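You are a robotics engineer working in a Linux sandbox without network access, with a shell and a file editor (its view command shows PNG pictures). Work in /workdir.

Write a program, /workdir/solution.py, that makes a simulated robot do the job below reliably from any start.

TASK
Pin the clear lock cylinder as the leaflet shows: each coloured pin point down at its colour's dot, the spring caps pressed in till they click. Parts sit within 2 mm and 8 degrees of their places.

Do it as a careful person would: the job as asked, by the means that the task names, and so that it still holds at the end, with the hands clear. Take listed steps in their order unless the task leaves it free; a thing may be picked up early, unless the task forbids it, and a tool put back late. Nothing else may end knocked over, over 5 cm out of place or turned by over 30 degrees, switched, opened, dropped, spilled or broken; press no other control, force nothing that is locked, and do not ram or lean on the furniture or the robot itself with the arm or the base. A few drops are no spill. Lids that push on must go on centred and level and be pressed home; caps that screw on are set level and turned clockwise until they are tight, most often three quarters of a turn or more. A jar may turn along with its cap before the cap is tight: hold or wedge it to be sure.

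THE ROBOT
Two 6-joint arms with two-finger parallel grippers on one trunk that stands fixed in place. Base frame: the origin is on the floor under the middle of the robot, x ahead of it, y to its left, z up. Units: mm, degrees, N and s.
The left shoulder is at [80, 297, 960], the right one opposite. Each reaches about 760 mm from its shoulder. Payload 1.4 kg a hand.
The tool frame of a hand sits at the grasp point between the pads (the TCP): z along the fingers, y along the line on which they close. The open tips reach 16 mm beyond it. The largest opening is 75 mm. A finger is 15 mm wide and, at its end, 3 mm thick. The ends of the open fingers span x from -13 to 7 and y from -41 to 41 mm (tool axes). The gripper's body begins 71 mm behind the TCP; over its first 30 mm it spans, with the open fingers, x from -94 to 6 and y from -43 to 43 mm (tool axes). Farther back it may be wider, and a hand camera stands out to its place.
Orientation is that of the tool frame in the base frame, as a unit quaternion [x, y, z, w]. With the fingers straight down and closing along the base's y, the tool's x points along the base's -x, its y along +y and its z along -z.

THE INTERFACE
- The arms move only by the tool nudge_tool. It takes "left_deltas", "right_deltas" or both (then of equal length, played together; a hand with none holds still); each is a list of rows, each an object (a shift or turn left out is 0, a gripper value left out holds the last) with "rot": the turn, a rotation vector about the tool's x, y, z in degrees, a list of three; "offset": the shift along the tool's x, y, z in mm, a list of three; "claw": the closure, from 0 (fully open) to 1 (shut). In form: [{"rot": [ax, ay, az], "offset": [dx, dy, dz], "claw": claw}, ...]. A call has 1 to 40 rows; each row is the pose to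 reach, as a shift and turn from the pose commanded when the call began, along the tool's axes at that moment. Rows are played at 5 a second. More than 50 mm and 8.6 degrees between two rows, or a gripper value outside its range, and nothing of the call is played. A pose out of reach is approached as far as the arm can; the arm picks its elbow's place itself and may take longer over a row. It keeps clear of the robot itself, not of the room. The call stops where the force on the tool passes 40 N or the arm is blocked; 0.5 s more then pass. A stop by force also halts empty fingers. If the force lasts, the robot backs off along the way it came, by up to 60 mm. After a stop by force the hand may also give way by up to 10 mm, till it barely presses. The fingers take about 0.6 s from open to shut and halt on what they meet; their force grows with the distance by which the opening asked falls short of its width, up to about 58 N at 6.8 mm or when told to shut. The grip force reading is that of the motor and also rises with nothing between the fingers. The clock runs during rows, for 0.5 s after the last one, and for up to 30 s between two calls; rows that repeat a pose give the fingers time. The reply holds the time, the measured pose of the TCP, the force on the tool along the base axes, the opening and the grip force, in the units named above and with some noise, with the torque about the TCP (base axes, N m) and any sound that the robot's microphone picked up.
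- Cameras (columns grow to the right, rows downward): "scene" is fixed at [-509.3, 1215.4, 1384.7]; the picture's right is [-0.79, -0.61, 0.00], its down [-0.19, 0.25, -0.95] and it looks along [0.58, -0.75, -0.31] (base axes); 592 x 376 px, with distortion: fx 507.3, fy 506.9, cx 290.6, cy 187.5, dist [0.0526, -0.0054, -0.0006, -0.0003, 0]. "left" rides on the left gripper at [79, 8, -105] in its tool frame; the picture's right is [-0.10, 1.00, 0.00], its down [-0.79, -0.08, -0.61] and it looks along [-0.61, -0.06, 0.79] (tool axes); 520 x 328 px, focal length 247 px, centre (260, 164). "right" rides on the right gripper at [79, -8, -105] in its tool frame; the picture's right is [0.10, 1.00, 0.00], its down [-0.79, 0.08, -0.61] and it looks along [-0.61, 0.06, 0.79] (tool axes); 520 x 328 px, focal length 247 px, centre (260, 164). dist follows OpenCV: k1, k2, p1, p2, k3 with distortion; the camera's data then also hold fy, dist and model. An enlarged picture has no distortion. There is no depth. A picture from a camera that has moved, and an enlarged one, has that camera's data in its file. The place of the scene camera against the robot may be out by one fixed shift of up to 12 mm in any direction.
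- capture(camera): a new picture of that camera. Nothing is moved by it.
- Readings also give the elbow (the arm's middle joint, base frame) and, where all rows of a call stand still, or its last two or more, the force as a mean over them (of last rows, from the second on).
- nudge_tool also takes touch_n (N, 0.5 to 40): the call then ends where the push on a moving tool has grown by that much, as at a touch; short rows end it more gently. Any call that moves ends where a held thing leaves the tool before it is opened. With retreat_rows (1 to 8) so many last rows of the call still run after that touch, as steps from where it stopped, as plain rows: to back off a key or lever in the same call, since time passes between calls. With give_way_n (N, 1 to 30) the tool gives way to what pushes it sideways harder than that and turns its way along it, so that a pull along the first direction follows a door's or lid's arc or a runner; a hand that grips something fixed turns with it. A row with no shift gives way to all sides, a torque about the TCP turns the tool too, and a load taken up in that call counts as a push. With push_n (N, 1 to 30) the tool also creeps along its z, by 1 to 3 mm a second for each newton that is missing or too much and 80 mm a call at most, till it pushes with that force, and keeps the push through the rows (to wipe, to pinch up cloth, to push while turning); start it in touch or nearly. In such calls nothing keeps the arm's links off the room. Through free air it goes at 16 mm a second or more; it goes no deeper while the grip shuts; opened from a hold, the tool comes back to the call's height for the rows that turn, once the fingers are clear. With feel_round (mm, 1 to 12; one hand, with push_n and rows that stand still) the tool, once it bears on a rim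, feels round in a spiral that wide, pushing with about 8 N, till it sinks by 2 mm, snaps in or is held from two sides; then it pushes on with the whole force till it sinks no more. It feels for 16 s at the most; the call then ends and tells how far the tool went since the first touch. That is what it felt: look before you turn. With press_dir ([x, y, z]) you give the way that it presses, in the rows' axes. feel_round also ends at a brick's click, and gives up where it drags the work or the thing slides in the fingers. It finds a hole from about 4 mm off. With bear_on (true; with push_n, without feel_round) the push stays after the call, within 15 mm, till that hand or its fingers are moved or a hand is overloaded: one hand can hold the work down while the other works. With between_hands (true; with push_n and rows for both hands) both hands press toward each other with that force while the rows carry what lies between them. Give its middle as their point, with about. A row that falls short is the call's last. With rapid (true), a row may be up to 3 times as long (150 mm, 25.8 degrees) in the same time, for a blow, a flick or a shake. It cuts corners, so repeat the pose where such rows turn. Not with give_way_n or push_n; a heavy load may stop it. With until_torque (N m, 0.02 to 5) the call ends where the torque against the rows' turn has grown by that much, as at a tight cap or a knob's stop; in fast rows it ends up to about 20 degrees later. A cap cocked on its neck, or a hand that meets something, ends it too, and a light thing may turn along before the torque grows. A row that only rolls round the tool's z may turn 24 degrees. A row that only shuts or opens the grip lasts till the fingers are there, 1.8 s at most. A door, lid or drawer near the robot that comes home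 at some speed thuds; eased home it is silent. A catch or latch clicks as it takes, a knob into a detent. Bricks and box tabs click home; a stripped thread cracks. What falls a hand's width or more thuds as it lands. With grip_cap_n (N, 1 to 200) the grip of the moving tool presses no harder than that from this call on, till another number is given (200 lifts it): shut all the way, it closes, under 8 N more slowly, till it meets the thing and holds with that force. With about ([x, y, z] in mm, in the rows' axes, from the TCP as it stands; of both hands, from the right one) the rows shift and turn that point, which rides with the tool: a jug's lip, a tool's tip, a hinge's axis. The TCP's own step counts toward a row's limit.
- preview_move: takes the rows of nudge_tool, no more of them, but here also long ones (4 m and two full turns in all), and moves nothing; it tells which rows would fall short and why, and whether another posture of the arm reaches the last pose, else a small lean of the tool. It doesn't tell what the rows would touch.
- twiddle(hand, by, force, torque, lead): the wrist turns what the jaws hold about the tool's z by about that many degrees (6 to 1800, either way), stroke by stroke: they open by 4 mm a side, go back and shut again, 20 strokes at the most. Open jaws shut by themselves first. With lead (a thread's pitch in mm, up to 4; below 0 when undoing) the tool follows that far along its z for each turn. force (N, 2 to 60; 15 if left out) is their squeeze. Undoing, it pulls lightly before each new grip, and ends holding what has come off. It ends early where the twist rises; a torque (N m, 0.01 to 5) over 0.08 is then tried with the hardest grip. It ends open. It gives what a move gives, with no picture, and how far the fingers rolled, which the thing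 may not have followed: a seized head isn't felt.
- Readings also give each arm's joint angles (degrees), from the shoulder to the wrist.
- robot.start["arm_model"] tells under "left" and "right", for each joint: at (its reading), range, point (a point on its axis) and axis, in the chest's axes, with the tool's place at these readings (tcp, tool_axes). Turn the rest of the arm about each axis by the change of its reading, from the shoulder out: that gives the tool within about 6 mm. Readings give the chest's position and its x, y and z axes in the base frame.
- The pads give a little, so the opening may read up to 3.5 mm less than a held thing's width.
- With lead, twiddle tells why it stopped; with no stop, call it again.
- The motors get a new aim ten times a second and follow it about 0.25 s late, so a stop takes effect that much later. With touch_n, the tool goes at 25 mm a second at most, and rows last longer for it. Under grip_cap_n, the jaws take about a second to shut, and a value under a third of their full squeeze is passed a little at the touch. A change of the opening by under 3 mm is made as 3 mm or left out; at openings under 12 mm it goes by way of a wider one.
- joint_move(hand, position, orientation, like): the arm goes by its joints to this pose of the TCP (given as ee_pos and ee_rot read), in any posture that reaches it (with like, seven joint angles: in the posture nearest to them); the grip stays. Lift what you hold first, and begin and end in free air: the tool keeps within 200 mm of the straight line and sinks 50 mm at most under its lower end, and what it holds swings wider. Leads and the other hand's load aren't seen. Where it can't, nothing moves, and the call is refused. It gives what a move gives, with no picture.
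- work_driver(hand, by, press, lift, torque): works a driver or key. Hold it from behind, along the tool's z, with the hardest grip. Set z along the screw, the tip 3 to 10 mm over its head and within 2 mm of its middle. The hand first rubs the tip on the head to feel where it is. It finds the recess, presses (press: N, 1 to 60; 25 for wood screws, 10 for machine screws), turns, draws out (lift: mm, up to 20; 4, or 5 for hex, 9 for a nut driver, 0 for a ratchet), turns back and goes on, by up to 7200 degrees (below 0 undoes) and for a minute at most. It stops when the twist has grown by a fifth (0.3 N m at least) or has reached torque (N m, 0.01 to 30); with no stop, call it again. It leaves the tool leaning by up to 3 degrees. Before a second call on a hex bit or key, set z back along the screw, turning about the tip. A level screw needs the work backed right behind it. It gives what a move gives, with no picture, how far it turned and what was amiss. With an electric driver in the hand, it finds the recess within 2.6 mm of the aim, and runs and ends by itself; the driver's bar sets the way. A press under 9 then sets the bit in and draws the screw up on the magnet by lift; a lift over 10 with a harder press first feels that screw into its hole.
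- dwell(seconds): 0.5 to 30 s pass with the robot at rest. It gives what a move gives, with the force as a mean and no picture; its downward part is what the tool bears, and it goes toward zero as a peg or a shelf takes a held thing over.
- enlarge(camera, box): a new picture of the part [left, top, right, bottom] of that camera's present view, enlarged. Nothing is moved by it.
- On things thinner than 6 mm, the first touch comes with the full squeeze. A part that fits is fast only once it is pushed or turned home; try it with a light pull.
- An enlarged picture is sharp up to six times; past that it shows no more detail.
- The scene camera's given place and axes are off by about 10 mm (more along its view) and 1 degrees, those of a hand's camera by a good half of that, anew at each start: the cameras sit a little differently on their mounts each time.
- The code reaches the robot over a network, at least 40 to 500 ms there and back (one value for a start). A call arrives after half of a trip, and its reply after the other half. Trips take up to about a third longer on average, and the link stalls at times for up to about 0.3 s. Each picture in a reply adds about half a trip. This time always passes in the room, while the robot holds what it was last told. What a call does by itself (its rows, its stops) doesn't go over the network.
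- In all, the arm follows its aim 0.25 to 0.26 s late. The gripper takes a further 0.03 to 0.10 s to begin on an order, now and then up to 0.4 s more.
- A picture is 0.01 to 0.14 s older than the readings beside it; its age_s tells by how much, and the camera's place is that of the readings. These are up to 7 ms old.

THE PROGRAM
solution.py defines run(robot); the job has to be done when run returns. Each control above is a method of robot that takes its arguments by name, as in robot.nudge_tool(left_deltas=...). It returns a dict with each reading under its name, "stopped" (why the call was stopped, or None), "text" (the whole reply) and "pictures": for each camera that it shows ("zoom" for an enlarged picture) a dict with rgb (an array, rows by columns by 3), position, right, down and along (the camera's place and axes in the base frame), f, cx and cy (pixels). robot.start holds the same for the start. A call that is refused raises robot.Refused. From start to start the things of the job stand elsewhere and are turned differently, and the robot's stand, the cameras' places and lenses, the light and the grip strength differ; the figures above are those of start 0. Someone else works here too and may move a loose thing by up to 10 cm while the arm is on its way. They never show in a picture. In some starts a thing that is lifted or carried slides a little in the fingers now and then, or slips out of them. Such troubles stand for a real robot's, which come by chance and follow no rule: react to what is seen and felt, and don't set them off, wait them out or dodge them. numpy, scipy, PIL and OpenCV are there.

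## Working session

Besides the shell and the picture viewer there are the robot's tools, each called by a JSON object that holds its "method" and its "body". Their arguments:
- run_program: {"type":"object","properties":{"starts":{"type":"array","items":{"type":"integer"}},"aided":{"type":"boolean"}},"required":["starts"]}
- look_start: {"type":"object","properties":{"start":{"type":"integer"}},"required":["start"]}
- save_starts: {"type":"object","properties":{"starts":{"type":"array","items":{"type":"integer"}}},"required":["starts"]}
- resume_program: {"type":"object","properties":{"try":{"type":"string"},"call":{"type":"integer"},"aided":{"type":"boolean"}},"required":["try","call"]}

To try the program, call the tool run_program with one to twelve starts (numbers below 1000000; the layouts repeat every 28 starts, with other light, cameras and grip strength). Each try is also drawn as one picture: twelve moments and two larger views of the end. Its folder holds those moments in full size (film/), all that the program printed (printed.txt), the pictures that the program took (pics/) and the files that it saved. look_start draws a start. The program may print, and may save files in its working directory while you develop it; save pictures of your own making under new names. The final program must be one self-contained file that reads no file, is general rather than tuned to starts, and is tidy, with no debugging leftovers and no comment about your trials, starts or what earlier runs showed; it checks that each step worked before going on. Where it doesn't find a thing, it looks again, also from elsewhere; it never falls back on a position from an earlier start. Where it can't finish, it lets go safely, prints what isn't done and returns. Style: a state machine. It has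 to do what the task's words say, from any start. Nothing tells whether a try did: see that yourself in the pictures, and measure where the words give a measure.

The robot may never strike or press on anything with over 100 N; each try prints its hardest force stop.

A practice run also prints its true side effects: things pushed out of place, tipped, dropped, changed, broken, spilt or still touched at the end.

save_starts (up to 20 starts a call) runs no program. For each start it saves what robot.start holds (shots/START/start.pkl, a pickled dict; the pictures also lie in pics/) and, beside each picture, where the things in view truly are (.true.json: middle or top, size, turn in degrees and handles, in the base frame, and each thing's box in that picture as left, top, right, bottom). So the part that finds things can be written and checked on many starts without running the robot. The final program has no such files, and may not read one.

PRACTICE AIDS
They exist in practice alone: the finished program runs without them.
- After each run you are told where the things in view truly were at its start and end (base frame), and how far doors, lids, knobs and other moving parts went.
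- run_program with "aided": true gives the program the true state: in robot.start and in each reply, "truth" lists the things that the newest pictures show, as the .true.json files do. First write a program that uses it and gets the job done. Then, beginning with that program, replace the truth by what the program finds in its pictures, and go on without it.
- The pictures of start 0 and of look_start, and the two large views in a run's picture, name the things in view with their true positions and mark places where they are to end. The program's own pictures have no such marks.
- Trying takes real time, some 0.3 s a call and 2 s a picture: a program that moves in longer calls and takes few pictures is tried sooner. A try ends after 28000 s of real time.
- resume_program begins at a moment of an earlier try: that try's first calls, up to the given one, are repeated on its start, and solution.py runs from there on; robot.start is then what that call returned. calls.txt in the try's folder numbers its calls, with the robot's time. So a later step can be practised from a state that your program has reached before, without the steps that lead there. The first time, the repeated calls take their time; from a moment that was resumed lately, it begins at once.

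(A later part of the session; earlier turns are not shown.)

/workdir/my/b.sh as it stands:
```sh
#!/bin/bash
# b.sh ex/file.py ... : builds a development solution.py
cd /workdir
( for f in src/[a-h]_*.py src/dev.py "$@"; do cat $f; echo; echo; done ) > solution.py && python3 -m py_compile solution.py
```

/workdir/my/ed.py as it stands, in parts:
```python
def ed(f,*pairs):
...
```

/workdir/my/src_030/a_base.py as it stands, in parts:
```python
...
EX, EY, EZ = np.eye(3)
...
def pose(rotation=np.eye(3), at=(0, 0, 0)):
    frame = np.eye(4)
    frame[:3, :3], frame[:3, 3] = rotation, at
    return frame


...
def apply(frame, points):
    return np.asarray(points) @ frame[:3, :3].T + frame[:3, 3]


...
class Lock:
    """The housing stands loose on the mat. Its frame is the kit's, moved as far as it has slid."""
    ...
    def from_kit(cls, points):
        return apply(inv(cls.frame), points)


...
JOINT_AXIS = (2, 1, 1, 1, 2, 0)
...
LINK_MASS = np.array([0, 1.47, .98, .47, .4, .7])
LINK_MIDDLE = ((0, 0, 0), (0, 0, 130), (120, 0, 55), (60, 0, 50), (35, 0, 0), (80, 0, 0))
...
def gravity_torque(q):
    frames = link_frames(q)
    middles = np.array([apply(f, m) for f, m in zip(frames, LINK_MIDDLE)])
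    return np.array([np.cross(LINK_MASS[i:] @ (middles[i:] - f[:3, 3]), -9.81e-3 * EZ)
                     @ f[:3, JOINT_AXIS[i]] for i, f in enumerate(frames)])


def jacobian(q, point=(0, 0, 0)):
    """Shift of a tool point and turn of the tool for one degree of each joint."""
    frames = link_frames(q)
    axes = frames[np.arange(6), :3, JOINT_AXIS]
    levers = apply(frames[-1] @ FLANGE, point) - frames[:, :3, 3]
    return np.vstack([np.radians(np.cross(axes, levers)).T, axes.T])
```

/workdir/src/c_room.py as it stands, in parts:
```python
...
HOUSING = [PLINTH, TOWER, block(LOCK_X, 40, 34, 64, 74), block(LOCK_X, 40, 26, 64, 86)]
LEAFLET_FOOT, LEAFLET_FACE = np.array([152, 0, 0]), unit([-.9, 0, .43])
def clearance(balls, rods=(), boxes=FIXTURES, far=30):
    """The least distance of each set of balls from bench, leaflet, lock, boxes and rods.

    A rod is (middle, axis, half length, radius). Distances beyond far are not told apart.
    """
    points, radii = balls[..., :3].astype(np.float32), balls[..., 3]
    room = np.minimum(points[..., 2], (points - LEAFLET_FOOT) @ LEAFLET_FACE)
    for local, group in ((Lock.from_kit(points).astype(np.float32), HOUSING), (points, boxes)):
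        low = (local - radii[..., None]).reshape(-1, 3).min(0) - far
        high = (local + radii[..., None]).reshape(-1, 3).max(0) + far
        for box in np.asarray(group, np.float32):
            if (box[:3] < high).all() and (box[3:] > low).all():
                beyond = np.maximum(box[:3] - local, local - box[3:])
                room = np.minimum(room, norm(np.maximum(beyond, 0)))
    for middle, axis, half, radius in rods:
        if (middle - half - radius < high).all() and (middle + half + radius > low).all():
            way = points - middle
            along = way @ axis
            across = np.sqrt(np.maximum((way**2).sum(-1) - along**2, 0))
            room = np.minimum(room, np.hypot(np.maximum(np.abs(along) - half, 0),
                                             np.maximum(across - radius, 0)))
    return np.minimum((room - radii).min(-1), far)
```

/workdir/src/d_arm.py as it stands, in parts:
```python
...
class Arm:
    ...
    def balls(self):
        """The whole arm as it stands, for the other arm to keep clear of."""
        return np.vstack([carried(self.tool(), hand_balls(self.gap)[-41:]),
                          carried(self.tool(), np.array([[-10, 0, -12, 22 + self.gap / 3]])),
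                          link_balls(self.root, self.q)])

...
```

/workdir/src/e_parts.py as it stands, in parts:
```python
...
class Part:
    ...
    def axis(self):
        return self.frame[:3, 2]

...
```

```bash
cd /workdir && cat src/h_job.py | tail -n +331; cat src/dev.py ex/full.py; cat my/ed.py my/s.sh my/o.sh
```

```text
        arm.glide(arm.tool(), 5)
        self.seated[kind] = arm.load().moved(inv(Lock.frame))
        self.fitted(self.check_seat)
        self.let_go(arm.tool() @ pose(at=-55 * EZ))
        return self.push_home

    def push_home(self):
        """Pushes with the shut fingers on the end of the core, or of the key once that is in."""
        kind, part = list(self.seated.items())[-1]
        end, inward = Lock.to_kit(apply(part.frame, BUTT[kind])), Lock.frame[:3, 1]
        arm, tool, pad = best_touch([self.arm, self.arm.other], end, inward, rods_of(self.loose))
        self.go(arm, arm.solve(shifted(tool, -18 * inward)), gap=0)
        short = SEATED[kind][1] - part.tip[1]
        arm.glide(shifted(tool, (short - 2) * inward), 4, push=arm.give(arm.q, pad, inward))
        arm.lean(arm.aim, pad, (1 + .2 * min(self.tries, 3)) * np.r_[0:6, 5, 5, 3, 0][:, None] * inward)
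        arm.glide(shifted(arm.tool(), -15 * inward), 5)
        self.seated = {kind: Part(kind, pose(ALONG_BORE, SEATED[kind])) for kind in self.seated}
        self.tries += 1
        return self.check_seat

    def check_seat(self):
        """Looks how far core and key are in."""
        def fit(guess, shift):
            return guess.fit(views, np.diag([.3, .5, 2 * shift, .1, .1, 3])**2)

        kind, last = list(self.seated.items())[-1]
        front = Lock.to_kit([LOCK_X, LOCK_FRONT - 20 + last.tip[1] - SEATED[kind][1], BORE_Z])
        views = self.watch(self.peer(front, (1, .8, -1), 190), (front, 100))
        for part in self.seated.values():
            short = SEATED[part.kind][1] - part.tip[1]
            guesses = [Part(part.kind, seat_of(part.kind, short + more)) for more in (0, *range(-8, 50, 8))]
            found, share = best_fit(guesses[0], fit, guesses[1:], .6)
            if share > .35:
                part.frame = inv(Lock.frame) @ found.frame
        if share <= .35:
            self.last_seen, self.pending = Lock.to_kit(self.seated.pop(kind).middle), None
            raise Trouble(f'the {kind} is not seen in the lock')
        if all(abs(part.tip[1] - SEATED[part.kind][1]) < .9 + .3 * self.tries for part in self.seated.values()):
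            return self.choose
        if self.tries > 3:
            self.pending = self.push_home
            raise Trouble(f'the {kind} does not go home')
        return self.push_home

    def drop_in(self):
        """Feels a pin or cap into its chamber's mouth, and lets it go there."""
        arm, chamber = self.arm, self.site.chamber
        out = unit((mouth_of(chamber) - arm.root[:3, 3]) * (1, 1, 0))

        def height():
            return arm.load().tip[2] - LOCK_TOP

        def astray():
            return norm((arm.load().tip - mouth_of(chamber))[:2]) > 7

        def tool(above):
            return pose(self.goal[:3, :3], mouth_of(chamber) + above * EZ + offset * out) @ inv(arm.held.frame)

        for offset in (-1, -2.5, .5, -1, -4, 2):
            arm.glide(tool(4), 4)
            arm.trim(tool(3), arm.held.tip, (.8, .8, 2), 1.5, 3)
            arm.glide(tool(-3), 2)
            for k in range(2):
                if height() > -5 and not astray():
                    share = np.linspace(0, 1, 13)[:, None]
                    round_about = (5 * np.cos(2 * np.pi * share) * out
                                   + 2.5 * np.sin(2 * np.pi * share) * np.cross(EZ, out))
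                    arm.lean(arm.solve(tool(-1)), arm.held.tip, (k + .3 + share) / 3.3 * round_about - 3.5 * EZ)
            if height() < -3.6 and not astray():
                arm.glide(tool(-sink_of(inv(arm.held.frame))), 3)
                if height() < -4:
                    break
            arm.glide(shifted(arm.tool(), (3 - min(height(), 0)) * EZ), 4)
            arm.glide(tool(10), 4)
            if self.gauge() > 8:
                return self.carry
        else:
            raise Trouble(f'the {arm.held.kind} does not go into its chamber')
        self.stacks[chamber].append(in_chamber(arm.held.kind, chamber))
        self.fitted(self.inspect)
        self.let_go(backed(arm.tool(), 25))
        if self.unpressed():
            return self.press
        return self.inspect if len(set(map(len, self.stacks))) == 1 else self.choose

    def unpressed(self):
        return [k for k, stack in enumerate(self.stacks) if len(stack) == 3 and k not in self.clicked]

    def press(self):
        """Presses a cap with the shut fingertips, ever harder, till it clicks."""
        chamber = self.unpressed()[0]
        cap = self.stacks[chamber][-1]
        top = Lock.to_kit(cap.tip + (cap.length + 1) * EZ)
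        arm, tool, pad = best_touch([self.arm, self.arm.other], top, -EZ, rods_of(self.loose))
        self.go(arm, arm.solve(shifted(tool, 15 * EZ)), gap=0)
        self.watch(arm, (top, 60))
        arm.glide(shifted(tool, 4 * EZ), 4)
        arm.trim(shifted(tool, 3 * EZ), pad, (1, 1, 2), 2)
        arm.glide(shifted(tool, -EZ), 2)
        for force in range(8, 33, 4):
            arm.lean(arm.solve(tool), pad, -np.arange(force - 3 if force > 8 else 1, force + 1)[:, None] * EZ)
            if 'snap' in arm.sounds or arm.miss(tool, pad)[2] > 7:
                break
        arm.lean(arm.q, pad, -np.linspace(force, 0, 6)[:, None] * EZ)
        arm.glide(shifted(tool, 20 * EZ))
        self.tries += 1
        if 'snap' not in arm.sounds:
            raise Trouble('a cap did not click')
        self.clicked.add(chamber)
        self.fitted(self.inspect)
        return self.inspect if len(set(map(len, self.stacks))) == 1 else self.choose

    def inspect(self):
        """Looks through the housing's side which chambers hold their part of the layer in work."""
        parts = [in_chamber(self.kind_for(k), k) for k in range(len(CHAMBERS))]
        middle, seen = Lock.to_kit(LOCK_MIDDLE + (95, 105, 125)[self.layer] * EZ), set(self.clicked)
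        for sight in ((1, 0, -.6), (1, .4, -.5), (1, -.4, -.7)):
            views = self.watch(self.peer(middle, sight, 220), (middle + 27 * EY, 70), (middle - 27 * EY, 70))
            seen |= {k for k, part in enumerate(parts) if seen_in_lock(part, views)}
            if seen >= {k for k, stack in enumerate(self.stacks) if len(stack) > self.layer}:
                break
        for k, stack in enumerate(self.stacks):
            stack[self.layer:] = [parts[k]] * (k in seen)
        return self.press if self.unpressed() and self.tries < 3 else self.survey

    # ---- when something goes wrong, and the end

    def recover(self):
        """Gets the hand clear, and what it holds laid down, and goes on from what is known."""
        arm, tired = self.arm, self.setbacks >= MOST_SETBACKS
        if arm is None:
            return self.finish if tired else self.wake
        arm.shunned.append(arm.tool())
        if arm.held:
            if arm.held.kind != 'key' or tired:
                self.site = refuge(arm.held.kind, self.rods(), self.rng)
            return self.carry
        if arm.lost:
            part, arm.lost = arm.lost, None
            self.last_seen = part.middle
            if self.site.name == 'chamber' and norm(part.tip - mouth_of(self.site.chamber)) < 30:
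                self.pending = self.inspect
            if self.site.name == 'bore' and norm(part.tip - seat_of(part.kind)[:3, 3]) < TRAVEL[part.kind] - 10:
                self.seated[part.kind], self.pending = part.moved(inv(Lock.frame)), self.check_seat
        arm.travel(*arm.risen(arm.q, 40))
        return self.finish if tired else self.pending or self.survey

    def finish(self):
        for arm in self.arms:
            if self.arm is None:
                arm.travel(arm.home)
            else:
                self.park(arm)

    def report(self):
        left = [f'the {kind} is not in' for kind in ('core', 'key') if kind not in self.seated]
        for k, stack in enumerate(self.stacks):
            if k not in self.clicked:
                lacks = ('its key pin', 'its driver pin', 'its spring cap', 'the click of its cap')[len(stack)]
                left.append(f'chamber {k + 1} lacks {lacks}')
        print('Not done: ' + '; '.join(left) if left else 'The cylinder is pinned.')

    def run(self, state):
        while state:
            try:
                state = state()
            except (Trouble, self.robot.Refused) as trouble:
                print('Setback:', trouble)
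                self.setbacks += 1
                state = self.recover if self.setbacks < MOST_SETBACKS + 5 else None
        self.report()
# ---- development harness (not part of the final program)
import sys as _sys, pickle as _pk, time as _tm, os as _os, traceback as _tb
np.set_printoptions(precision=2,suppress=True,linewidth=220)
cv2.setNumThreads(1)
class Rec:
    def __init__(s,robot):
        s._r=robot;s.start=robot.start;s.Refused=robot.Refused;s.n=0;s.truth=robot.start.get('truth');s._f=open('log.pk','wb');s.t=0;s.views=[];s.TR={};s._v=open('views.pk','wb')
        _pk.dump(('start',{},robot.start),s._f)
    def __getattr__(s,name):
        if name.startswith('_'): raise AttributeError(name)
        def f(**k):
            s.n+=1
            try: r=getattr(s._r,name)(**k)
            except s.Refused as e: print('#%d REFUSED'%s.n,name,e);raise
            s.truth=r.get('truth',s.truth);s.t=r.get('time',s.t)
            for t in r.get('truth') or []: s.TR[t['name'],tuple(t['centre'])]=dict(t,n=s.n)
            _pk.dump((name,k,{**r,'pictures':{}}),s._f)
            if name!='preview_move' and (r['stopped'] or 'short by' in r['text']): print('#%d STOP'%s.n,r['stopped'],[l for l in r['text'].split('\n') if 'short' in l])
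            for l in r['text'].split('\n'):
                if 'sound' in l or 'heard' in l: print('#%d'%s.n,l)
            return r
        return f
def dev(main):
    def run(robot):
        out=_sys.stdout;_sys.stdout=open('out.txt','w',buffering=1);t=_tm.time();global R;R=Rec(robot)
        try: main(R)
        except Exception: _tb.print_exc(file=_sys.stdout);print('CRASH',_tb.format_exc()[-80:],file=out)
        while R.views: _flush()
        print('calls',R.n,'real %.0f cpu %.0f'%(_tm.time()-t,_tm.process_time()));R._f.close();_sys.stdout=out
    return run
def D(*a): print('#%d'%R.n,*[round(float(x),2) if isinstance(x,(float,np.floating)) else x for x in a])
def save(name,obj): _pk.dump(obj,open(name+'.pkl','wb'))
def vd(v): return dict(v.__dict__)
def _st(a): return {k:(vd(v) if k=='wide' else (v.kind,v.frame) if k=='held' and v else v) for k,v in a.__dict__.items() if k not in('robot','other')}
def ckpt(name,arms,extra=None): save('ck_'+name,([_st(a) for a in arms],extra,R.n));D('CKPT',name)
def restore(path):
    st,extra,R.n=_pk.load(open(path,'rb'));arms=[]
    for d in st:
        a=Arm.__new__(Arm);a.__dict__.update(d);a.robot=R;w=View.__new__(View);w.__dict__.update(d['wide']);a.wide=w;a.__dict__.pop('droop',None);a.held=None if d['held'] is None else Part(*d['held']);a.note(a.reply);arms.append(a)
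    arms[0].other,arms[1].other=arms[::-1]
    return arms,extra
def draw(name,views,parts):
    ims=[]
    for v in views:
        im=v.rgb[:,:,::-1].copy()
        for p in parts:
            P=apply(p.frame,p.edges(apply(inv(p.frame),v.eye))[:,0]);px=v.project(P)
            for q in px[v.shows(px)]: cv2.circle(im,tuple(np.rint(q*16).astype(int).tolist()),10,(0,255,0),-1,cv2.LINE_AA,4)
        ims.append(im[::-1,::-1])
    cv2.imwrite('d_%03d_%s.jpg'%(R.n,name),np.hstack(ims))
_vo=Arm.view_of
def _view_of(self,picture):
    v=_vo(self,picture);R.views.append((R.n,self.name,self.gap,v))
    while len(R.views)>8: _flush()
    return v
def _flush():
    n,name,gap,v=R.views.pop(0);d=vd(v);d.update(n=n,arm=name,gap=gap,rgb=cv2.imencode('.png',v.rgb,[cv2.IMWRITE_PNG_COMPRESSION,1])[1],free=cv2.imencode('.png',v.free)[1]);_pk.dump(d,R._v);R._v.flush()
Arm.view_of=_view_of
_loc=Arm.locate
def _locate(self,*a,**k):
    b=self.tool();ok=_loc(self,*a,**k);D('  loc',self.name,'OK' if ok else 'FAIL',self.match,-self.miss(b,(0,0,10))[:3].round(1),'lock',np.r_[(Lock.to_kit(LOCK_MIDDLE)-LOCK_MIDDLE)[:2],turn_of(Lock.frame)[2]].round(1));return ok
Arm.locate=_locate
# ---- job logging and checkpoints
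import io as _io
class _P(_pk.Pickler):
    def persistent_id(s,o):
        if isinstance(o,Rec): return 'R'
        if isinstance(o,type) and globals().get(o.__name__) is o and o.__name__ in('Arm','View','Part','Site','Grip','Stand','Plan','Job'): return o.__name__
class _U(_pk.Unpickler):
    def persistent_load(s,i): return globals().get(i)
def jload(path):
    j,n,name,Lock.frame=_U(open(path,'rb')).load()
    return j,n,name
def resume(d,n):
    import glob
    j,R.n,name=jload(sorted(glob.glob('/workdir/runs/%s/ck/%04d_*'%(d,n)))[0]);D('RESUMED',d,name);return j,getattr(j,name)
def _pd(p): return '%s(%.1f,%.1f,%.1f %s)'%(p.kind,*p.middle,'h%d t%d'%(heading(p.axis),angle(p.axis,EZ)) if p.small else turn_of(p.frame[:3,:3]@ALONG_BORE.T).round(1))
def _state(name):
    f=getattr(Job,name)
    def g(self):
        _os.makedirs('ck',exist_ok=True);R.k=R.__dict__.get('k',0)+1
        with open('ck/%04d_%03d_%s'%(R.n,R.k,name),'wb') as o: _P(o).dump((self,R.n,name,Lock.frame))
        D('==',name,'t=%.0f'%R.t);r=f(self)
        if name=='choose' and r==self.approach:
            p=self.plan;D('PLAN',_pd(self.part),p.arm.name,p.site.name,p.site.chamber,'cost',p.cost,p.grip.cost,p.pick.cost,'w',p.grip.width,p.pick.gap,'z',p.grip.frame[:3,2].round(2),p.arm.solve(p.pick.tool).round())
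        if name=='survey': D('LOOSE',dict(self.missing()),' '.join(map(_pd,self.loose)))
        if name=='read_dots': D(self.dots)
        return r
    g.__name__=name;setattr(Job,name,g)
for _n in 'wake survey read_dots choose approach grasp carry lay_down slide_in push_home check_seat drop_in press inspect recover finish straighten tamp shove'.split():
    if hasattr(Job,_n): _state(_n)
_bf=best_fit
def best_fit(part,fit,guesses,good):
    S=[]
    def f(*a):
        r=fit(*a);S.append(r[1]);return r
    p,sh=_bf(part,f,guesses,good);D('  fit',sh,'(%.2f %d)'%(S[0],len(S)),_pd(p),'d',(p.middle-part.middle).round(1),turn_of(inv(part.frame)@p.frame).round(1));return p,sh
_sil=seen_in_lock
def seen_in_lock(part,views):
    f=Part.fit;S=[]
    def g(*a,**k):
        r=f(*a,**k);S.append(r);return r
    Part.fit=g;r=_sil(part,views);Part.fit=f;D('  inlock',r,S[0][1],_pd(S[0][0]));return r
_cf=confirm
def confirm(part,views,rods):
    p=_cf(part,views,rods);draw('pre_'+part.kind+('' if p else '_FAIL'),views,[p or part])
    if p and p.small: D('  discord',discord(views,p.kind,p.middle[None],p.axis))
    return p
_fh=fit_in_hand
def fit_in_hand(held,tool,views):
    p=_fh(held,tool,views);draw('hand_'+held.kind+('' if p else '_FAIL'),views,[Part(held.kind,tool@(p or held).frame)]);return p
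def _mv(name):
    f=getattr(Arm,name)
    def g(self,*a,**k):
        r=f(self,*a,**k)
        if self.knows_fingers:
            if self.held: p=self.load();w=('tip',p.tip.round(1),(np.degrees(p.axis[:2]) if p.small else turn_of(p.frame[:3,:3]@ALONG_BORE.T)).round(1))
            else: w=('pad',apply(self.tool(),(0,0,12)).round(1))
            if name in('trim','glide') and not self.held: w+=('miss',self.miss(a[0],(0,0,12)).round(1))
            D('   ',name,*w,'F',self.reply[self.name+'_ft_force'],'gap',self.gap)
        return r
    setattr(Arm,name,g)
for _n in('glide','trim','lean','grip'): _mv(_n)
_dc=dot_colours
def dot_colours(v):
    r=_dc(v);D('dots',r);return r
_sel=select
def select(c,wanted,known,least):
    r=_sel(c,wanted,known,least);D('SELECT',dict(wanted),least,' '.join('%s%d'%(p.kind[:3],100*s) for s,p in sorted(c,key=lambda e:-e[0]) if p in r));return r
MOST_SETBACKS=6
@dev
def run(robot):
    j=Job(robot);j.run(j.wake)
def ed(f,*pairs):
    f='/workdir/src/'+f if '/' not in f else f
    s=open(f).read()
    for a,b in zip(pairs[::2],pairs[1::2]):
        if isinstance(a,tuple):
            i=s.index(a[0]);j=len(s) if a[1] is None else s.index(a[1],i);s=s[:i]+b+s[j:]
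        else:
            assert s.count(a)==1,(f,s.count(a),a)
            s=s.replace(a,b)
    open(f,'w').write(s)
#!/bin/bash
for d in /workdir/runs/$1_start*; do echo "== $(basename $d) $(tail -1 $d/out.txt)"; awk '/^#[0-9]+/{n=$1} /Setback|Not done|pinned|STOP|REFUSED|Error|heard: [^s]/{print n, substr($0,1,150)}' $d/out.txt; done
#!/bin/bash
# o.sh run from to [width]
awk -v a=$2 -v b=$3 '/^#[0-9]+/{n=substr($1,2)+0} n>=a&&n<=b' /workdir/runs/$1/out.txt | cut -c1-${4:-170} | sed 's/  */ /g'
```

```bash
cd /workdir && sed -n 205,272p src/d_arm.py; echo -------; sed -n 288,352p src/f_find.py; cat my/mock.py
```

```text
            lambda x, view: inv(self.mount @ twist(self.errors[self.MOUNT] + x)), spread)
        if self.match > .5:
            noise = inv(information + 1e-6 * np.eye(6)) + np.diag([.3, .1, .3, .02, .02, .02])**2
            gain = self.spread[:, self.MOUNT] @ inv(spread + noise)
            self.errors = self.errors + self.spread[:, self.MOUNT] @ inv(spread) @ x
            self.spread = self.spread - gain @ self.spread[self.MOUNT]
            self.knows_fingers = True

    # ---- moving

    def anchor(self):
        """Makes the present pose the commanded one, so that the aim is known exactly."""
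        here = self.shoulder @ forward(self.q)
        self.aim = self.q
        try:
            self.note(self.robot.joint_move(
                hand=self.name, position=here[:3, 3].tolist(),
                orientation=Rotation.from_matrix(here[:3, :3]).as_quat().tolist(),
                like=self.reply[self.name + '_joint angles']))
        except self.robot.Refused:
            pass

    def play(self, aims, gap=None, **options):
        """Sends joint aims as rows, the fingers going to gap at the end; tells whether all were played."""
        aims = [row for a, b in zip([self.aim, *aims], aims)
                for row in np.linspace(a, b, 2 + int(stride(forward(a), forward(b)) / 45))[1:]]
        for first in range(0, len(aims), 40):
            batch, back = aims[first:first + 40], inv(forward(self.aim))
            steps = [back @ forward(aim) for aim in batch]
            rows = [dict(rot=turn_of(s).tolist(), offset=s[:3, 3].tolist()) for s in steps]
            if gap is not None and first + 40 >= len(aims):
                for row in rows[-3:]:
                    row['claw'] = float(np.clip(1 - gap / FULL_GAP, 0, 1))
            reply = self.robot.nudge_tool(**{self.name + '_deltas': rows}, **options)
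            self.aim = batch[-1]
            self.note(reply)
            self.other.note(reply)
            cut_short = reply['stopped'] or 'short by' in reply['text']
            if cut_short:
                self.anchor()
            if self.held and self.gap < 2:
                self.lost, self.held = self.load(), None
                raise Trouble(f'the {self.lost.kind} slipped out of the fingers')
            if cut_short:
                return False
        return True

    def follow(self, path, gap=None, push=np.zeros(6)):
        """Takes the joints along a path, aiming past it by what friction holds them back."""
        aims, at = [], self.q
        lead = np.clip(self.lag / self.friction, -.5, .5)
        path = np.array(path)
        moving = np.abs(path - at).max(0) > .03
        for k, q in enumerate(path):
            ahead = path[min(k + 1, len(path) - 1)] - at
            lead = np.where(moving & (np.abs(ahead) > .01), np.sign(ahead), lead)
            aims.append(q - self.droop(q) + lead * self.friction + push)
            at = q
        return self.play(aims, gap)

    def travel(self, *stations, gap=None, pace=30):
        """Goes by the joints through other joint readings, easing in and out."""
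        corners = np.vstack([np.linspace(a, b, 7)[:-1] for a, b in zip([self.q, *stations], stations)]
                            + [stations[-1]])
        poses = [forward(q) for q in corners]
        gone = np.cumsum([0, *map(stride, poses, poses[1:])])
        marks = gone[-1] * eased(gone[-1] / pace)
        return self.follow(np.array([np.interp(marks, gone, joint) for joint in corners.T]).T, gap)
-------


def best_fit(part, fit, guesses, good):
    """What fit(guess, shift) makes of a part's pose or, where that is clearly better, of other guesses."""
    def merit(result):
        found, share = result
        return share - min(.002 * (angle(found.axis, part.axis) + norm(found.middle - part.middle)), .05)

    usual = fit(part, 1.5)
    if usual[1] > good:
        return usual
    results = [fit(guess, 2.5) for guess in guesses]
    for kept in (5, 3, 2):
        results += [fit(found, 1.5) for found, _ in sorted(results, key=merit)[-kept:]]
    best = max(results, key=merit)
    return best if merit(best) > merit(usual) + .04 else usual


def confirm(part, views, rods):
    """The part as close-ups show it near the place where it is thought to be, or None."""
    def hidden(points, eye):
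        return screened(points, eye) | behind_rods(points, eye, rods)

    def fit(guess, shift):
        ways = [guess] + [guess.reversed()] * (part.kind in PIN_LENGTH)
        return max((refit(way, views, shift, hidden) for way in ways), key=lambda result: result[1])

    middle, yaws = pose(at=part.middle), (-12, 12) * (abs(part.axis[2]) < .98) * part.small
    steps = [(*turn(a * EZ) @ (far, 0, 0), 0, 0, yaw)
             for far, yaw in [(4, 0), (8, 0), *[(4, yaw) for yaw in yaws]] for a in range(0, 360, 60)]
    found, share = best_fit(part, fit, [part.moved(middle @ twist(step) @ inv(middle)) for step in steps], .72)
    if share > .45 and not (part.small and discord(views, part.kind, found.middle[None], found.axis) > .25):
        return found


def fit_in_hand(held, tool, views):
    """A held part's pose in the tool's frame, or None; it may have slid and turned between the pads."""
    def fit(guess, shift):
        axes, doubt = np.kron(np.eye(2), guess.frame[:3, :3]), np.diag([shift, .6, shift, 1, 4, 1])
        found, share = guess.moved(tool).fit(views, axes.T @ doubt**2 @ axes, apply(inv(guess.frame), 9 * EZ))
        return found.moved(inv(tool)), share

    pads = pose(at=9 * EZ)
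    slips = [(x, 0, z, 0, tilt, 0) for tilt in (0, -6, 6, -12, 12, -20, 20, -30, 30, -42, 42)
             for x, z in ((-2, -1.5), (2, 1.5))] + [(x, 0, .7 * x, 0, 0, 0) for x in (-10, -6, 6, 10)]
    found, share = best_fit(held, fit, [held.moved(pads @ twist(slip) @ inv(pads)) for slip in slips], .78)
    return found if share > .4 else None


def seen_in_lock(part, views):
    """Whether the views show a pin or cap in its place, through the clear housing."""
    def plated(points, eye):
        x0, y0, _, x1, y1, top = TOWER
        plates = (x0, y0, top - 2, x1, y1, top), (x0, y0, 0, x1, y0 + 2, top), (x0, y1 - 2, 0, x1, y1, top)
        return behind(Lock.from_kit(points), Lock.from_kit(eye), plates)

    def but_top(points, eye):
        return plated(points, eye) | (points[:, 2] < points[:, 2].max() - 2.5)

    found, share = part.moved(Lock.frame).fit(views, np.diag([.3, .3, .8, .3, .3, 1])**2, hidden=but_top)
    return share > .55 and discord(views, part.kind, found.middle[None], found.axis, plated)[0] < .22


def dot_colours(views):
    """The colours of the dots in the chambers' order, and by how much that beats the next best."""
# dry run of the state machine with perfect moves and stubbed vision
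exec(open('/workdir/my/lib.py').read())
cv2.setNumThreads(1)
import traceback
def play(self,aims,gap=None,**o):
    N[0]+=1;self.aim=aims[-1];self.q=np.array(aims[-1]);self.lag=np.zeros(6);self.friction=np.full(6,.01)
    assert np.isfinite(aims).all()
    self.sounds="snap"
    if gap is not None: self.gap=max(gap,J.plan.grip.width-1.5) if ST[0]=='grasp' else gap
    return True
Arm.play=play;Arm.anchor=lambda s:None;Arm.locate=lambda *a,**k:True
Arm.snap=Arm.panorama=lambda s:V[0];Arm.close_up=lambda s,*a:V[0]
Arm.lean=lambda s,r,p,f:s.glide(shifted(s.tool(),3*unit(f[-1])));Arm.give=lambda s,*a:np.zeros(6)
Part.fit=lambda s,*a,**k:(Part(s.kind,s.frame),.9)
def discord(*a): return np.zeros(1)
def dot_colours(v): return tuple('green purple orange red yellow blue'.split()),1
def seen_in_lock(part,views): return True
for k in map(int,sys.argv[1:]):
    arms,P=world(k);V,_=survey(k);t0=time.time();N=[0];ST=[''];out=[]
    J=Job(arms[0].robot);J.arms=arms;J.loose=P;J.arm=arms[1]
    for a in arms: a.lost=None;a.shunned=[];a.sounds=""
    s=J.read_dots
    while s:
        ST[0]=s.__name__
        try:
            s=s()
            if ST[0]=='choose' and s==J.approach and (J.plan.cost>20 or J.plan.site.name=='mat'): p=J.part;out.append('%s(%d,%d h%d t%d):%s%.0fw%d%s'%(p.kind,*p.middle[:2],heading(p.axis),angle(p.axis,EZ),J.plan.arm.name[0],J.plan.cost,J.plan.grip.width,'>' if J.plan.site.name=='mat' else ''))
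        except Trouble as t:
            out.append('[%s: %s]'%(ST[0],t));J.setbacks+=1;s=J.recover if J.setbacks<3 else None
        if len(out)>15: break
    print(k,'%.0fs'%(time.time()-t0),N,len(J.clicked),' | '.join(out),flush=True)
```

```bash
cd /workdir && export OMP_NUM_THREADS=1 OPENBLAS_NUM_THREADS=1 && python3 - <<'E'
exec(open('my/ed.py').read())
ed('f_find.py',"middle, yaws = pose(at=part.middle), (-12, 12) * (abs(part.axis[2]) < .98) * part.small","middle, yaws = pose(at=part.middle), (-12, 12) if part.small and abs(part.axis[2]) < .98 else ()")
E
(timeout 500 python3 my/mock.py 12 14 18 0 > /tmp/m1 2>&1 &) ; timeout 500 python3 my/mock.py 2 4 6 10; sleep 5; cat /tmp/m1
```

```text
2 127s [290] 6 
12 172s [288] 6 
14 134s [286] 6 
```

```bash
cd /workdir && export OMP_NUM_THREADS=1 OPENBLAS_NUM_THREADS=1; top -bn1 | head -15; timeout 500 python3 -m cProfile -s cumtime my/mock.py 2 | head -45
```

```text
top - 11:46:26 up  6:22,  0 users,  load average: 0.14, 0.81, 0.69
Tasks: 78 total, 1 running, 77 sleep, 0 d-sleep, 0 stopped, 0 zombie
%Cpu(s):  4.5 us,  2.3 sy,  0.0 ni, 79.5 id,  0.0 wa,  0.0 hi,  0.0 si, 13.6 st 
MiB Mem :   3984.7 total,   3693.2 free,    326.1 used,    178.9 buff/cache     
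MiB Swap:      0.0 total,      0.0 free,      0.0 used.   3658.6 avail Mem 

  PID USER      PR  NI    VIRT    RES    SHR S  %CPU  %MEM     TIME+ COMMAND
  443 root      20   0   21848  16144   5548 S   4.9   0.4   2:35.25 python3.13
    1 root      10 -10   66212  14292  10192 S   0.0   0.4   1:32.04 process_a+
    2 root      20   0       0      0      0 S   0.0   0.0   0:00.00 kthreadd
    3 root      20   0       0      0      0 S   0.0   0.0   0:00.00 pool_work+
    4 root       0 -20       0      0      0 I   0.0   0.0   0:00.00 kworker/R+
    5 root       0 -20       0      0      0 I   0.0   0.0   0:00.00 kworker/R+
    6 root       0 -20       0      0      0 I   0.0   0.0   0:00.00 kworker/R+
    7 root       0 -20       0      0      0 I   0.0   0.0   0:00.00 kworker/R+
2 123s [290] 6 
         18171446 function calls (18156817 primitive calls) in 123.813 seconds

   Ordered by: cumulative time

   ncalls  tottime  percall  cumtime  percall filename:lineno(function)
    387/1    0.011    0.000  123.833  123.833 {built-in method builtins.exec}
        1    0.004    0.004  123.833  123.833 mock.py:1(<module>)
       21    0.003    0.000  104.074    4.956 h_job.py:179(choose)
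       28    0.045    0.002  104.036    3.716 g_plan.py:181(best_plan)
     3378    0.071    0.000   97.779    0.029 g_plan.py:67(stand)
     5243   45.722    0.009   90.794    0.017 c_room.py:77(clearance)
     2835    0.462    0.000   89.072    0.031 g_plan.py:165(best_stand)
  1163225   42.638    0.000   42.638    0.000 {method 'reduce' of 'numpy.ufunc' objects}
   148223    0.151    0.000   27.337    0.000 {method 'sum' of 'numpy.ndarray' objects}
   148223    0.075    0.000   27.186    0.000 _methods.py:49(_sum)
    58/55    0.005    0.000   15.239    0.277 h_job.py:36(go)
     2931    0.398    0.000   14.738    0.005 g_plan.py:58(tools)
       58    0.023    0.000   14.625    0.252 d_arm.py:274(route)
     2947    0.480    0.000   14.231    0.005 g_plan.py:137(posture_cost)
      276    0.041    0.000   13.264    0.048 h_job.py:48(room)
     7223    0.930    0.000   12.633    0.002 d_arm.py:119(solve)
    14928    1.197    0.000   10.697    0.001 a_base.py:188(gravity_torque)
    68805    0.187    0.000    7.519    0.000 a_base.py:52(norm)
    68805    0.960    0.000    7.317    0.000 _linalg.py:2623(norm)
       20    0.003    0.000    7.180    0.359 h_job.py:257(carry)
     7703    0.038    0.000    6.750    0.001 d_arm.py:110(tool)
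    38130    1.514    0.000    6.379    0.000 a_base.py:149(link_frames)
       20    0.004    0.000    6.374    0.319 h_job.py:206(approach)
    89921    1.945    0.000    6.246    0.000 numeric.py:1556(cross)
       84    0.071    0.001    6.066    0.072 g_plan.py:185(<genexpr>)
     7949    3.488    0.000    5.033    0.001 a_base.py:162(inverse)
    40866    0.060    0.000    4.187    0.000 {method 'min' of 'numpy.ndarray' objects}
    40866    0.026    0.000    4.127    0.000 _methods.py:45(_amin)
   269763    1.040    0.000    3.881    0.000 numeric.py:1482(moveaxis)
    11366    0.022    0.000    3.555    0.000 {method 'max' of 'numpy.ndarray' objects}
    11366    0.009    0.000    3.533    0.000 _methods.py:41(_amax)
   291509    0.541    0.000    3.518    0.000 a_base.py:61(turn)
   291509    2.863    0.000    2.863    0.000 {Rodrigues}
   873957    0.595    0.000    2.639    0.000 {method 'all' of 'numpy.ndarray' objects}
    16132    0.052    0.000    2.630    0.000 a_base.py:157(forward)
   539618    1.520    0.000    2.365    0.000 numeric.py:1420(normalize_axis_tuple)
       56    0.012    0.000    2.130    0.038 __init__.py:1(<module>)
   879335    0.373    0.000    2.057    0.000 _methods.py:66(_all)
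   552607    1.410    0.000    1.939    0.000 _twodim_base_impl.py:176(eye)
```

```bash
cd /workdir && export OMP_NUM_THREADS=1 OPENBLAS_NUM_THREADS=1; python3 - <<'E'
exec(open('my/ed.py').read())
ed('c_room.py',("    points, radii = balls[..., :3].astype",None),'''    def within(low, high):
        near = (floors < high[2]).nonzero()[0] if (low < outer[1]).all() and (high > outer[0]).all() else []
        return near, local[:, near]

    points, radii = balls[..., :3].reshape(-1, 3), balls[..., 3].ravel()
    room, floors = np.minimum(points[:, 2], (points - LEAFLET_FOOT) @ LEAFLET_FACE), points[:, 2] - radii - far
    for local, group in ((Lock.from_kit(points), HOUSING), (points, boxes)):
        local = np.ascontiguousarray(local.T)
        outer = (local - radii).min(1) - far, (local + radii).max(1) + far
        for low, high in np.reshape(group, (-1, 2, 3)):
            near, some = within(low, high)
            if len(near):
                beyond = some - np.clip(some, low[:, None], high[:, None])
                room[near] = np.minimum(room[near], np.sqrt((beyond**2).sum(0)))
    for middle, axis, half, radius in rods:
        extent = half * np.abs(axis) + radius
        near, some = within(middle - extent, middle + extent)
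        if len(near):
            way = some - middle[:, None]
            along = axis @ way
            across = np.sqrt(np.maximum((way**2).sum(0) - along**2, 0))
            outside = np.maximum(np.abs(along) - half, 0)**2 + np.maximum(across - radius, 0)**2
            room[near] = np.minimum(room[near], np.sqrt(outside))
    return np.minimum((room - radii).reshape(balls.shape[:-1]).min(-1), far)
''')
E
timeout 500 python3 -m cProfile -s cumtime my/mock.py 2 | head -30
```

```text
2 79s [290] 6 
         19362641 function calls (19348012 primitive calls) in 79.550 seconds

   Ordered by: cumulative time

   ncalls  tottime  percall  cumtime  percall filename:lineno(function)
    387/1    0.011    0.000   79.565   79.565 {built-in method builtins.exec}
        1    0.004    0.004   79.565   79.565 mock.py:1(<module>)
       21    0.008    0.000   63.902    3.043 h_job.py:179(choose)
       28    0.040    0.001   63.855    2.281 g_plan.py:181(best_plan)
     3378    0.068    0.000   57.308    0.017 g_plan.py:67(stand)
     2835    0.394    0.000   49.198    0.017 g_plan.py:165(best_stand)
     5243   18.670    0.004   48.222    0.009 c_room.py:77(clearance)
  1122779   14.888    0.000   14.888    0.000 {method 'reduce' of 'numpy.ufunc' objects}
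     2931    0.380    0.000   14.297    0.005 g_plan.py:58(tools)
   542294   10.606    0.000   13.878    0.000 c_room.py:82(within)
     2947    0.466    0.000   13.848    0.005 g_plan.py:137(posture_cost)
   152761    0.138    0.000   12.570    0.000 {method 'sum' of 'numpy.ndarray' objects}
   152761    0.072    0.000   12.432    0.000 _methods.py:49(_sum)
     7223    0.972    0.000   12.224    0.002 d_arm.py:119(solve)
    58/55    0.005    0.000   11.834    0.215 h_job.py:36(go)
       58    0.024    0.000   11.222    0.193 d_arm.py:274(route)
    14928    1.134    0.000   10.102    0.001 a_base.py:188(gravity_torque)
      276    0.047    0.000    9.921    0.036 h_job.py:48(room)
     7703    0.038    0.000    6.436    0.001 d_arm.py:110(tool)
       84    0.080    0.001    6.291    0.075 g_plan.py:185(<genexpr>)
    38130    1.400    0.000    6.024    0.000 a_base.py:149(link_frames)
    89921    1.843    0.000    5.907    0.000 numeric.py:1556(cross)
       20    0.003    0.000    5.667    0.283 h_job.py:257(carry)
     7949    3.539    0.000    5.038    0.001 a_base.py:162(inverse)
```

```bash
cd /workdir && export OMP_NUM_THREADS=1 OPENBLAS_NUM_THREADS=1; python3 - <<'E'
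exec(open('my/ed.py').read())
ed('c_room.py',("    def within(low, high):",None),'''    def around(local, bounds):
        """For each of the bounds that some balls come near: its index, theirs, and their middles."""
        local = np.ascontiguousarray(local.T)
        low, high = (local - radii).min(1) - far, (local + radii).max(1) + far
        for k in np.nonzero(((bounds[:, 0] < high) & (bounds[:, 1] > low)).all(1))[0]:
            near = np.nonzero(local[2] - radii - far < bounds[k, 1, 2])[0]
            yield k, near, local.take(near, 1)

    points, radii = balls[..., :3].reshape(-1, 3), balls[..., 3].ravel()
    room = np.minimum(points[:, 2], (points - LEAFLET_FOOT) @ LEAFLET_FACE)
    for local, group in ((Lock.from_kit(points), HOUSING), (points, boxes)):
        corners = np.reshape(group, (-1, 2, 3))
        for k, near, some in around(local, corners):
            beyond = some - np.clip(some, *corners[k, :, :, None])
            room[near] = np.minimum(room[near], np.sqrt((beyond**2).sum(0)))
    if len(rods):
        middles, axes, halves, widths = map(np.array, zip(*rods))
        extents = halves[:, None] * np.abs(axes) + widths[:, None]
        for k, near, some in around(points, np.stack([middles - extents, middles + extents], 1)):
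            way = some - middles[k, :, None]
            along = np.abs(axes[k] @ way)
            across = np.sqrt(np.maximum((way**2).sum(0) - along**2, 0))
            beyond = np.maximum(along - halves[k], 0)**2 + np.maximum(across - widths[k], 0)**2
            room[near] = np.minimum(room[near], np.sqrt(beyond))
    return np.minimum((room - radii).reshape(balls.shape[:-1]).min(-1), far)
''')
ed('a_base.py',("    middles = np.array([apply(f, m)","\n\ndef jacobian"),'''    middles = np.einsum('nij,nj->ni', frames[:, :3, :3], LINK_MIDDLE) + frames[:, :3, 3]
    levers = np.einsum('ik,ikj->ij', np.triu(LINK_MASS), middles - frames[:, None, :3, 3])
    return (np.cross(levers, -9.81e-3 * EZ) * frames[np.arange(6), :3, JOINT_AXIS]).sum(1)
''')
E
python3 - <<'E'
import numpy as np
A={};B={}
exec(''.join(open('/workdir/src/'+f).read()+'\n' for f in ('a_base.py','b_edges.py','c_room.py')),A)
exec(''.join(open('/workdir/my/src_030/'+f).read()+'\n' for f in ('a_base.py','b_edges.py','c_room.py')),B)
q=np.array([10,20,80,40,20,30.]);print(A['gravity_torque'](q),B['gravity_torque'](q))
r=np.random.default_rng(0);b=r.uniform((-200,-300,0,1),(140,300,200,10),(50,4,3,4))
rods=[(r.uniform((-200,-300,0),(140,300,200)),A['unit'](r.normal(size=3)),30,8) for _ in range(40)]
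print(np.abs(A['clearance'](b,rods)-B['clearance'](b,rods)).max())
E
timeout 500 python3 -m cProfile -s tottime my/mock.py 2 | head -20
```

```text
[ 0.00000000e+00  9.28691274e+00  6.38699817e+00  1.28249231e+00
 -1.79917206e-01  5.55111512e-17] [ 0.00000000e+00  9.28691274e+00  6.38699817e+00  1.28249231e+00
 -1.79917206e-01  5.11937513e-17]
1.2599834974480473e-05
2 41s [290] 6 
         11079148 function calls (11064520 primitive calls) in 42.002 seconds

   Ordered by: internal time

   ncalls  tottime  percall  cumtime  percall filename:lineno(function)
     5243   11.150    0.002   19.028    0.004 c_room.py:77(clearance)
     7949    2.933    0.000    4.143    0.001 a_base.py:162(inverse)
   291509    2.510    0.000    2.510    0.000 {Rodrigues}
   165028    2.317    0.000    5.307    0.000 c_room.py:82(around)
   304558    1.920    0.000    1.920    0.000 {method 'reduce' of 'numpy.ufunc' objects}
   149301    1.308    0.000    1.308    0.000 {method 'take' of 'numpy.ndarray' objects}
    38130    1.305    0.000    5.703    0.000 a_base.py:149(link_frames)
   552607    1.192    0.000    1.647    0.000 _twodim_base_impl.py:176(eye)
    12764    1.037    0.000    1.414    0.000 c_room.py:65(carried)
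   165040    0.863    0.000    0.863    0.000 {method 'nonzero' of 'numpy.ndarray' objects}
     7223    0.752    0.000    8.211    0.001 d_arm.py:119(solve)
    21459    0.640    0.000    0.827    0.000 a_base.py:79(shifted)
   282778    0.579    0.000    1.472    0.000 a_base.py:69(pose)
    14928    0.526    0.000    4.818    0.000 a_base.py:188(gravity_torque)
```

```bash
cd /workdir && export OMP_NUM_THREADS=1 OPENBLAS_NUM_THREADS=1; (timeout 560 python3 my/mock.py 18 0 19 1 > /tmp/m1 2>&1 &) ; timeout 560 python3 my/mock.py 4 6 10 20; cat /tmp/m1; my/b.sh ex/full.py
```

```text
4 158s [310] 6 driver(-6,249 h-19 t90):r28w12 | cap(-151,-47 h-72 t83):r18w10> | cap(-91,-74 h-104 t84):r28w16 | cap(-144,-6 h89 t84):r32w37>
6 80s [298] 6 cap(-141,-82 h95 t83):r36w37>
10 69s [309] 6 core(-69,-283 h-9 t88):r23w49> | cap(-146,-88 h81 t84):l26w10>
20 57s [301] 6 driver(-9,234 h-1 t89):l41w12>
18 88s [307] 6 core(-134,-208 h16 t87):r42w49> | cap(-98,-87 h90 t84):r23w37>
0 63s [285] 6 
19 71s [284] 6 yellow(-171,219 h179 t89):r29w12 | [choose: no driver is found within reach]
1 75s [298] 6 core(-21,-260 h20 t88):r20w49> | driver(21,350 h84 t89):l29w12 | driver(74,354 h-89 t90):l51w12
```

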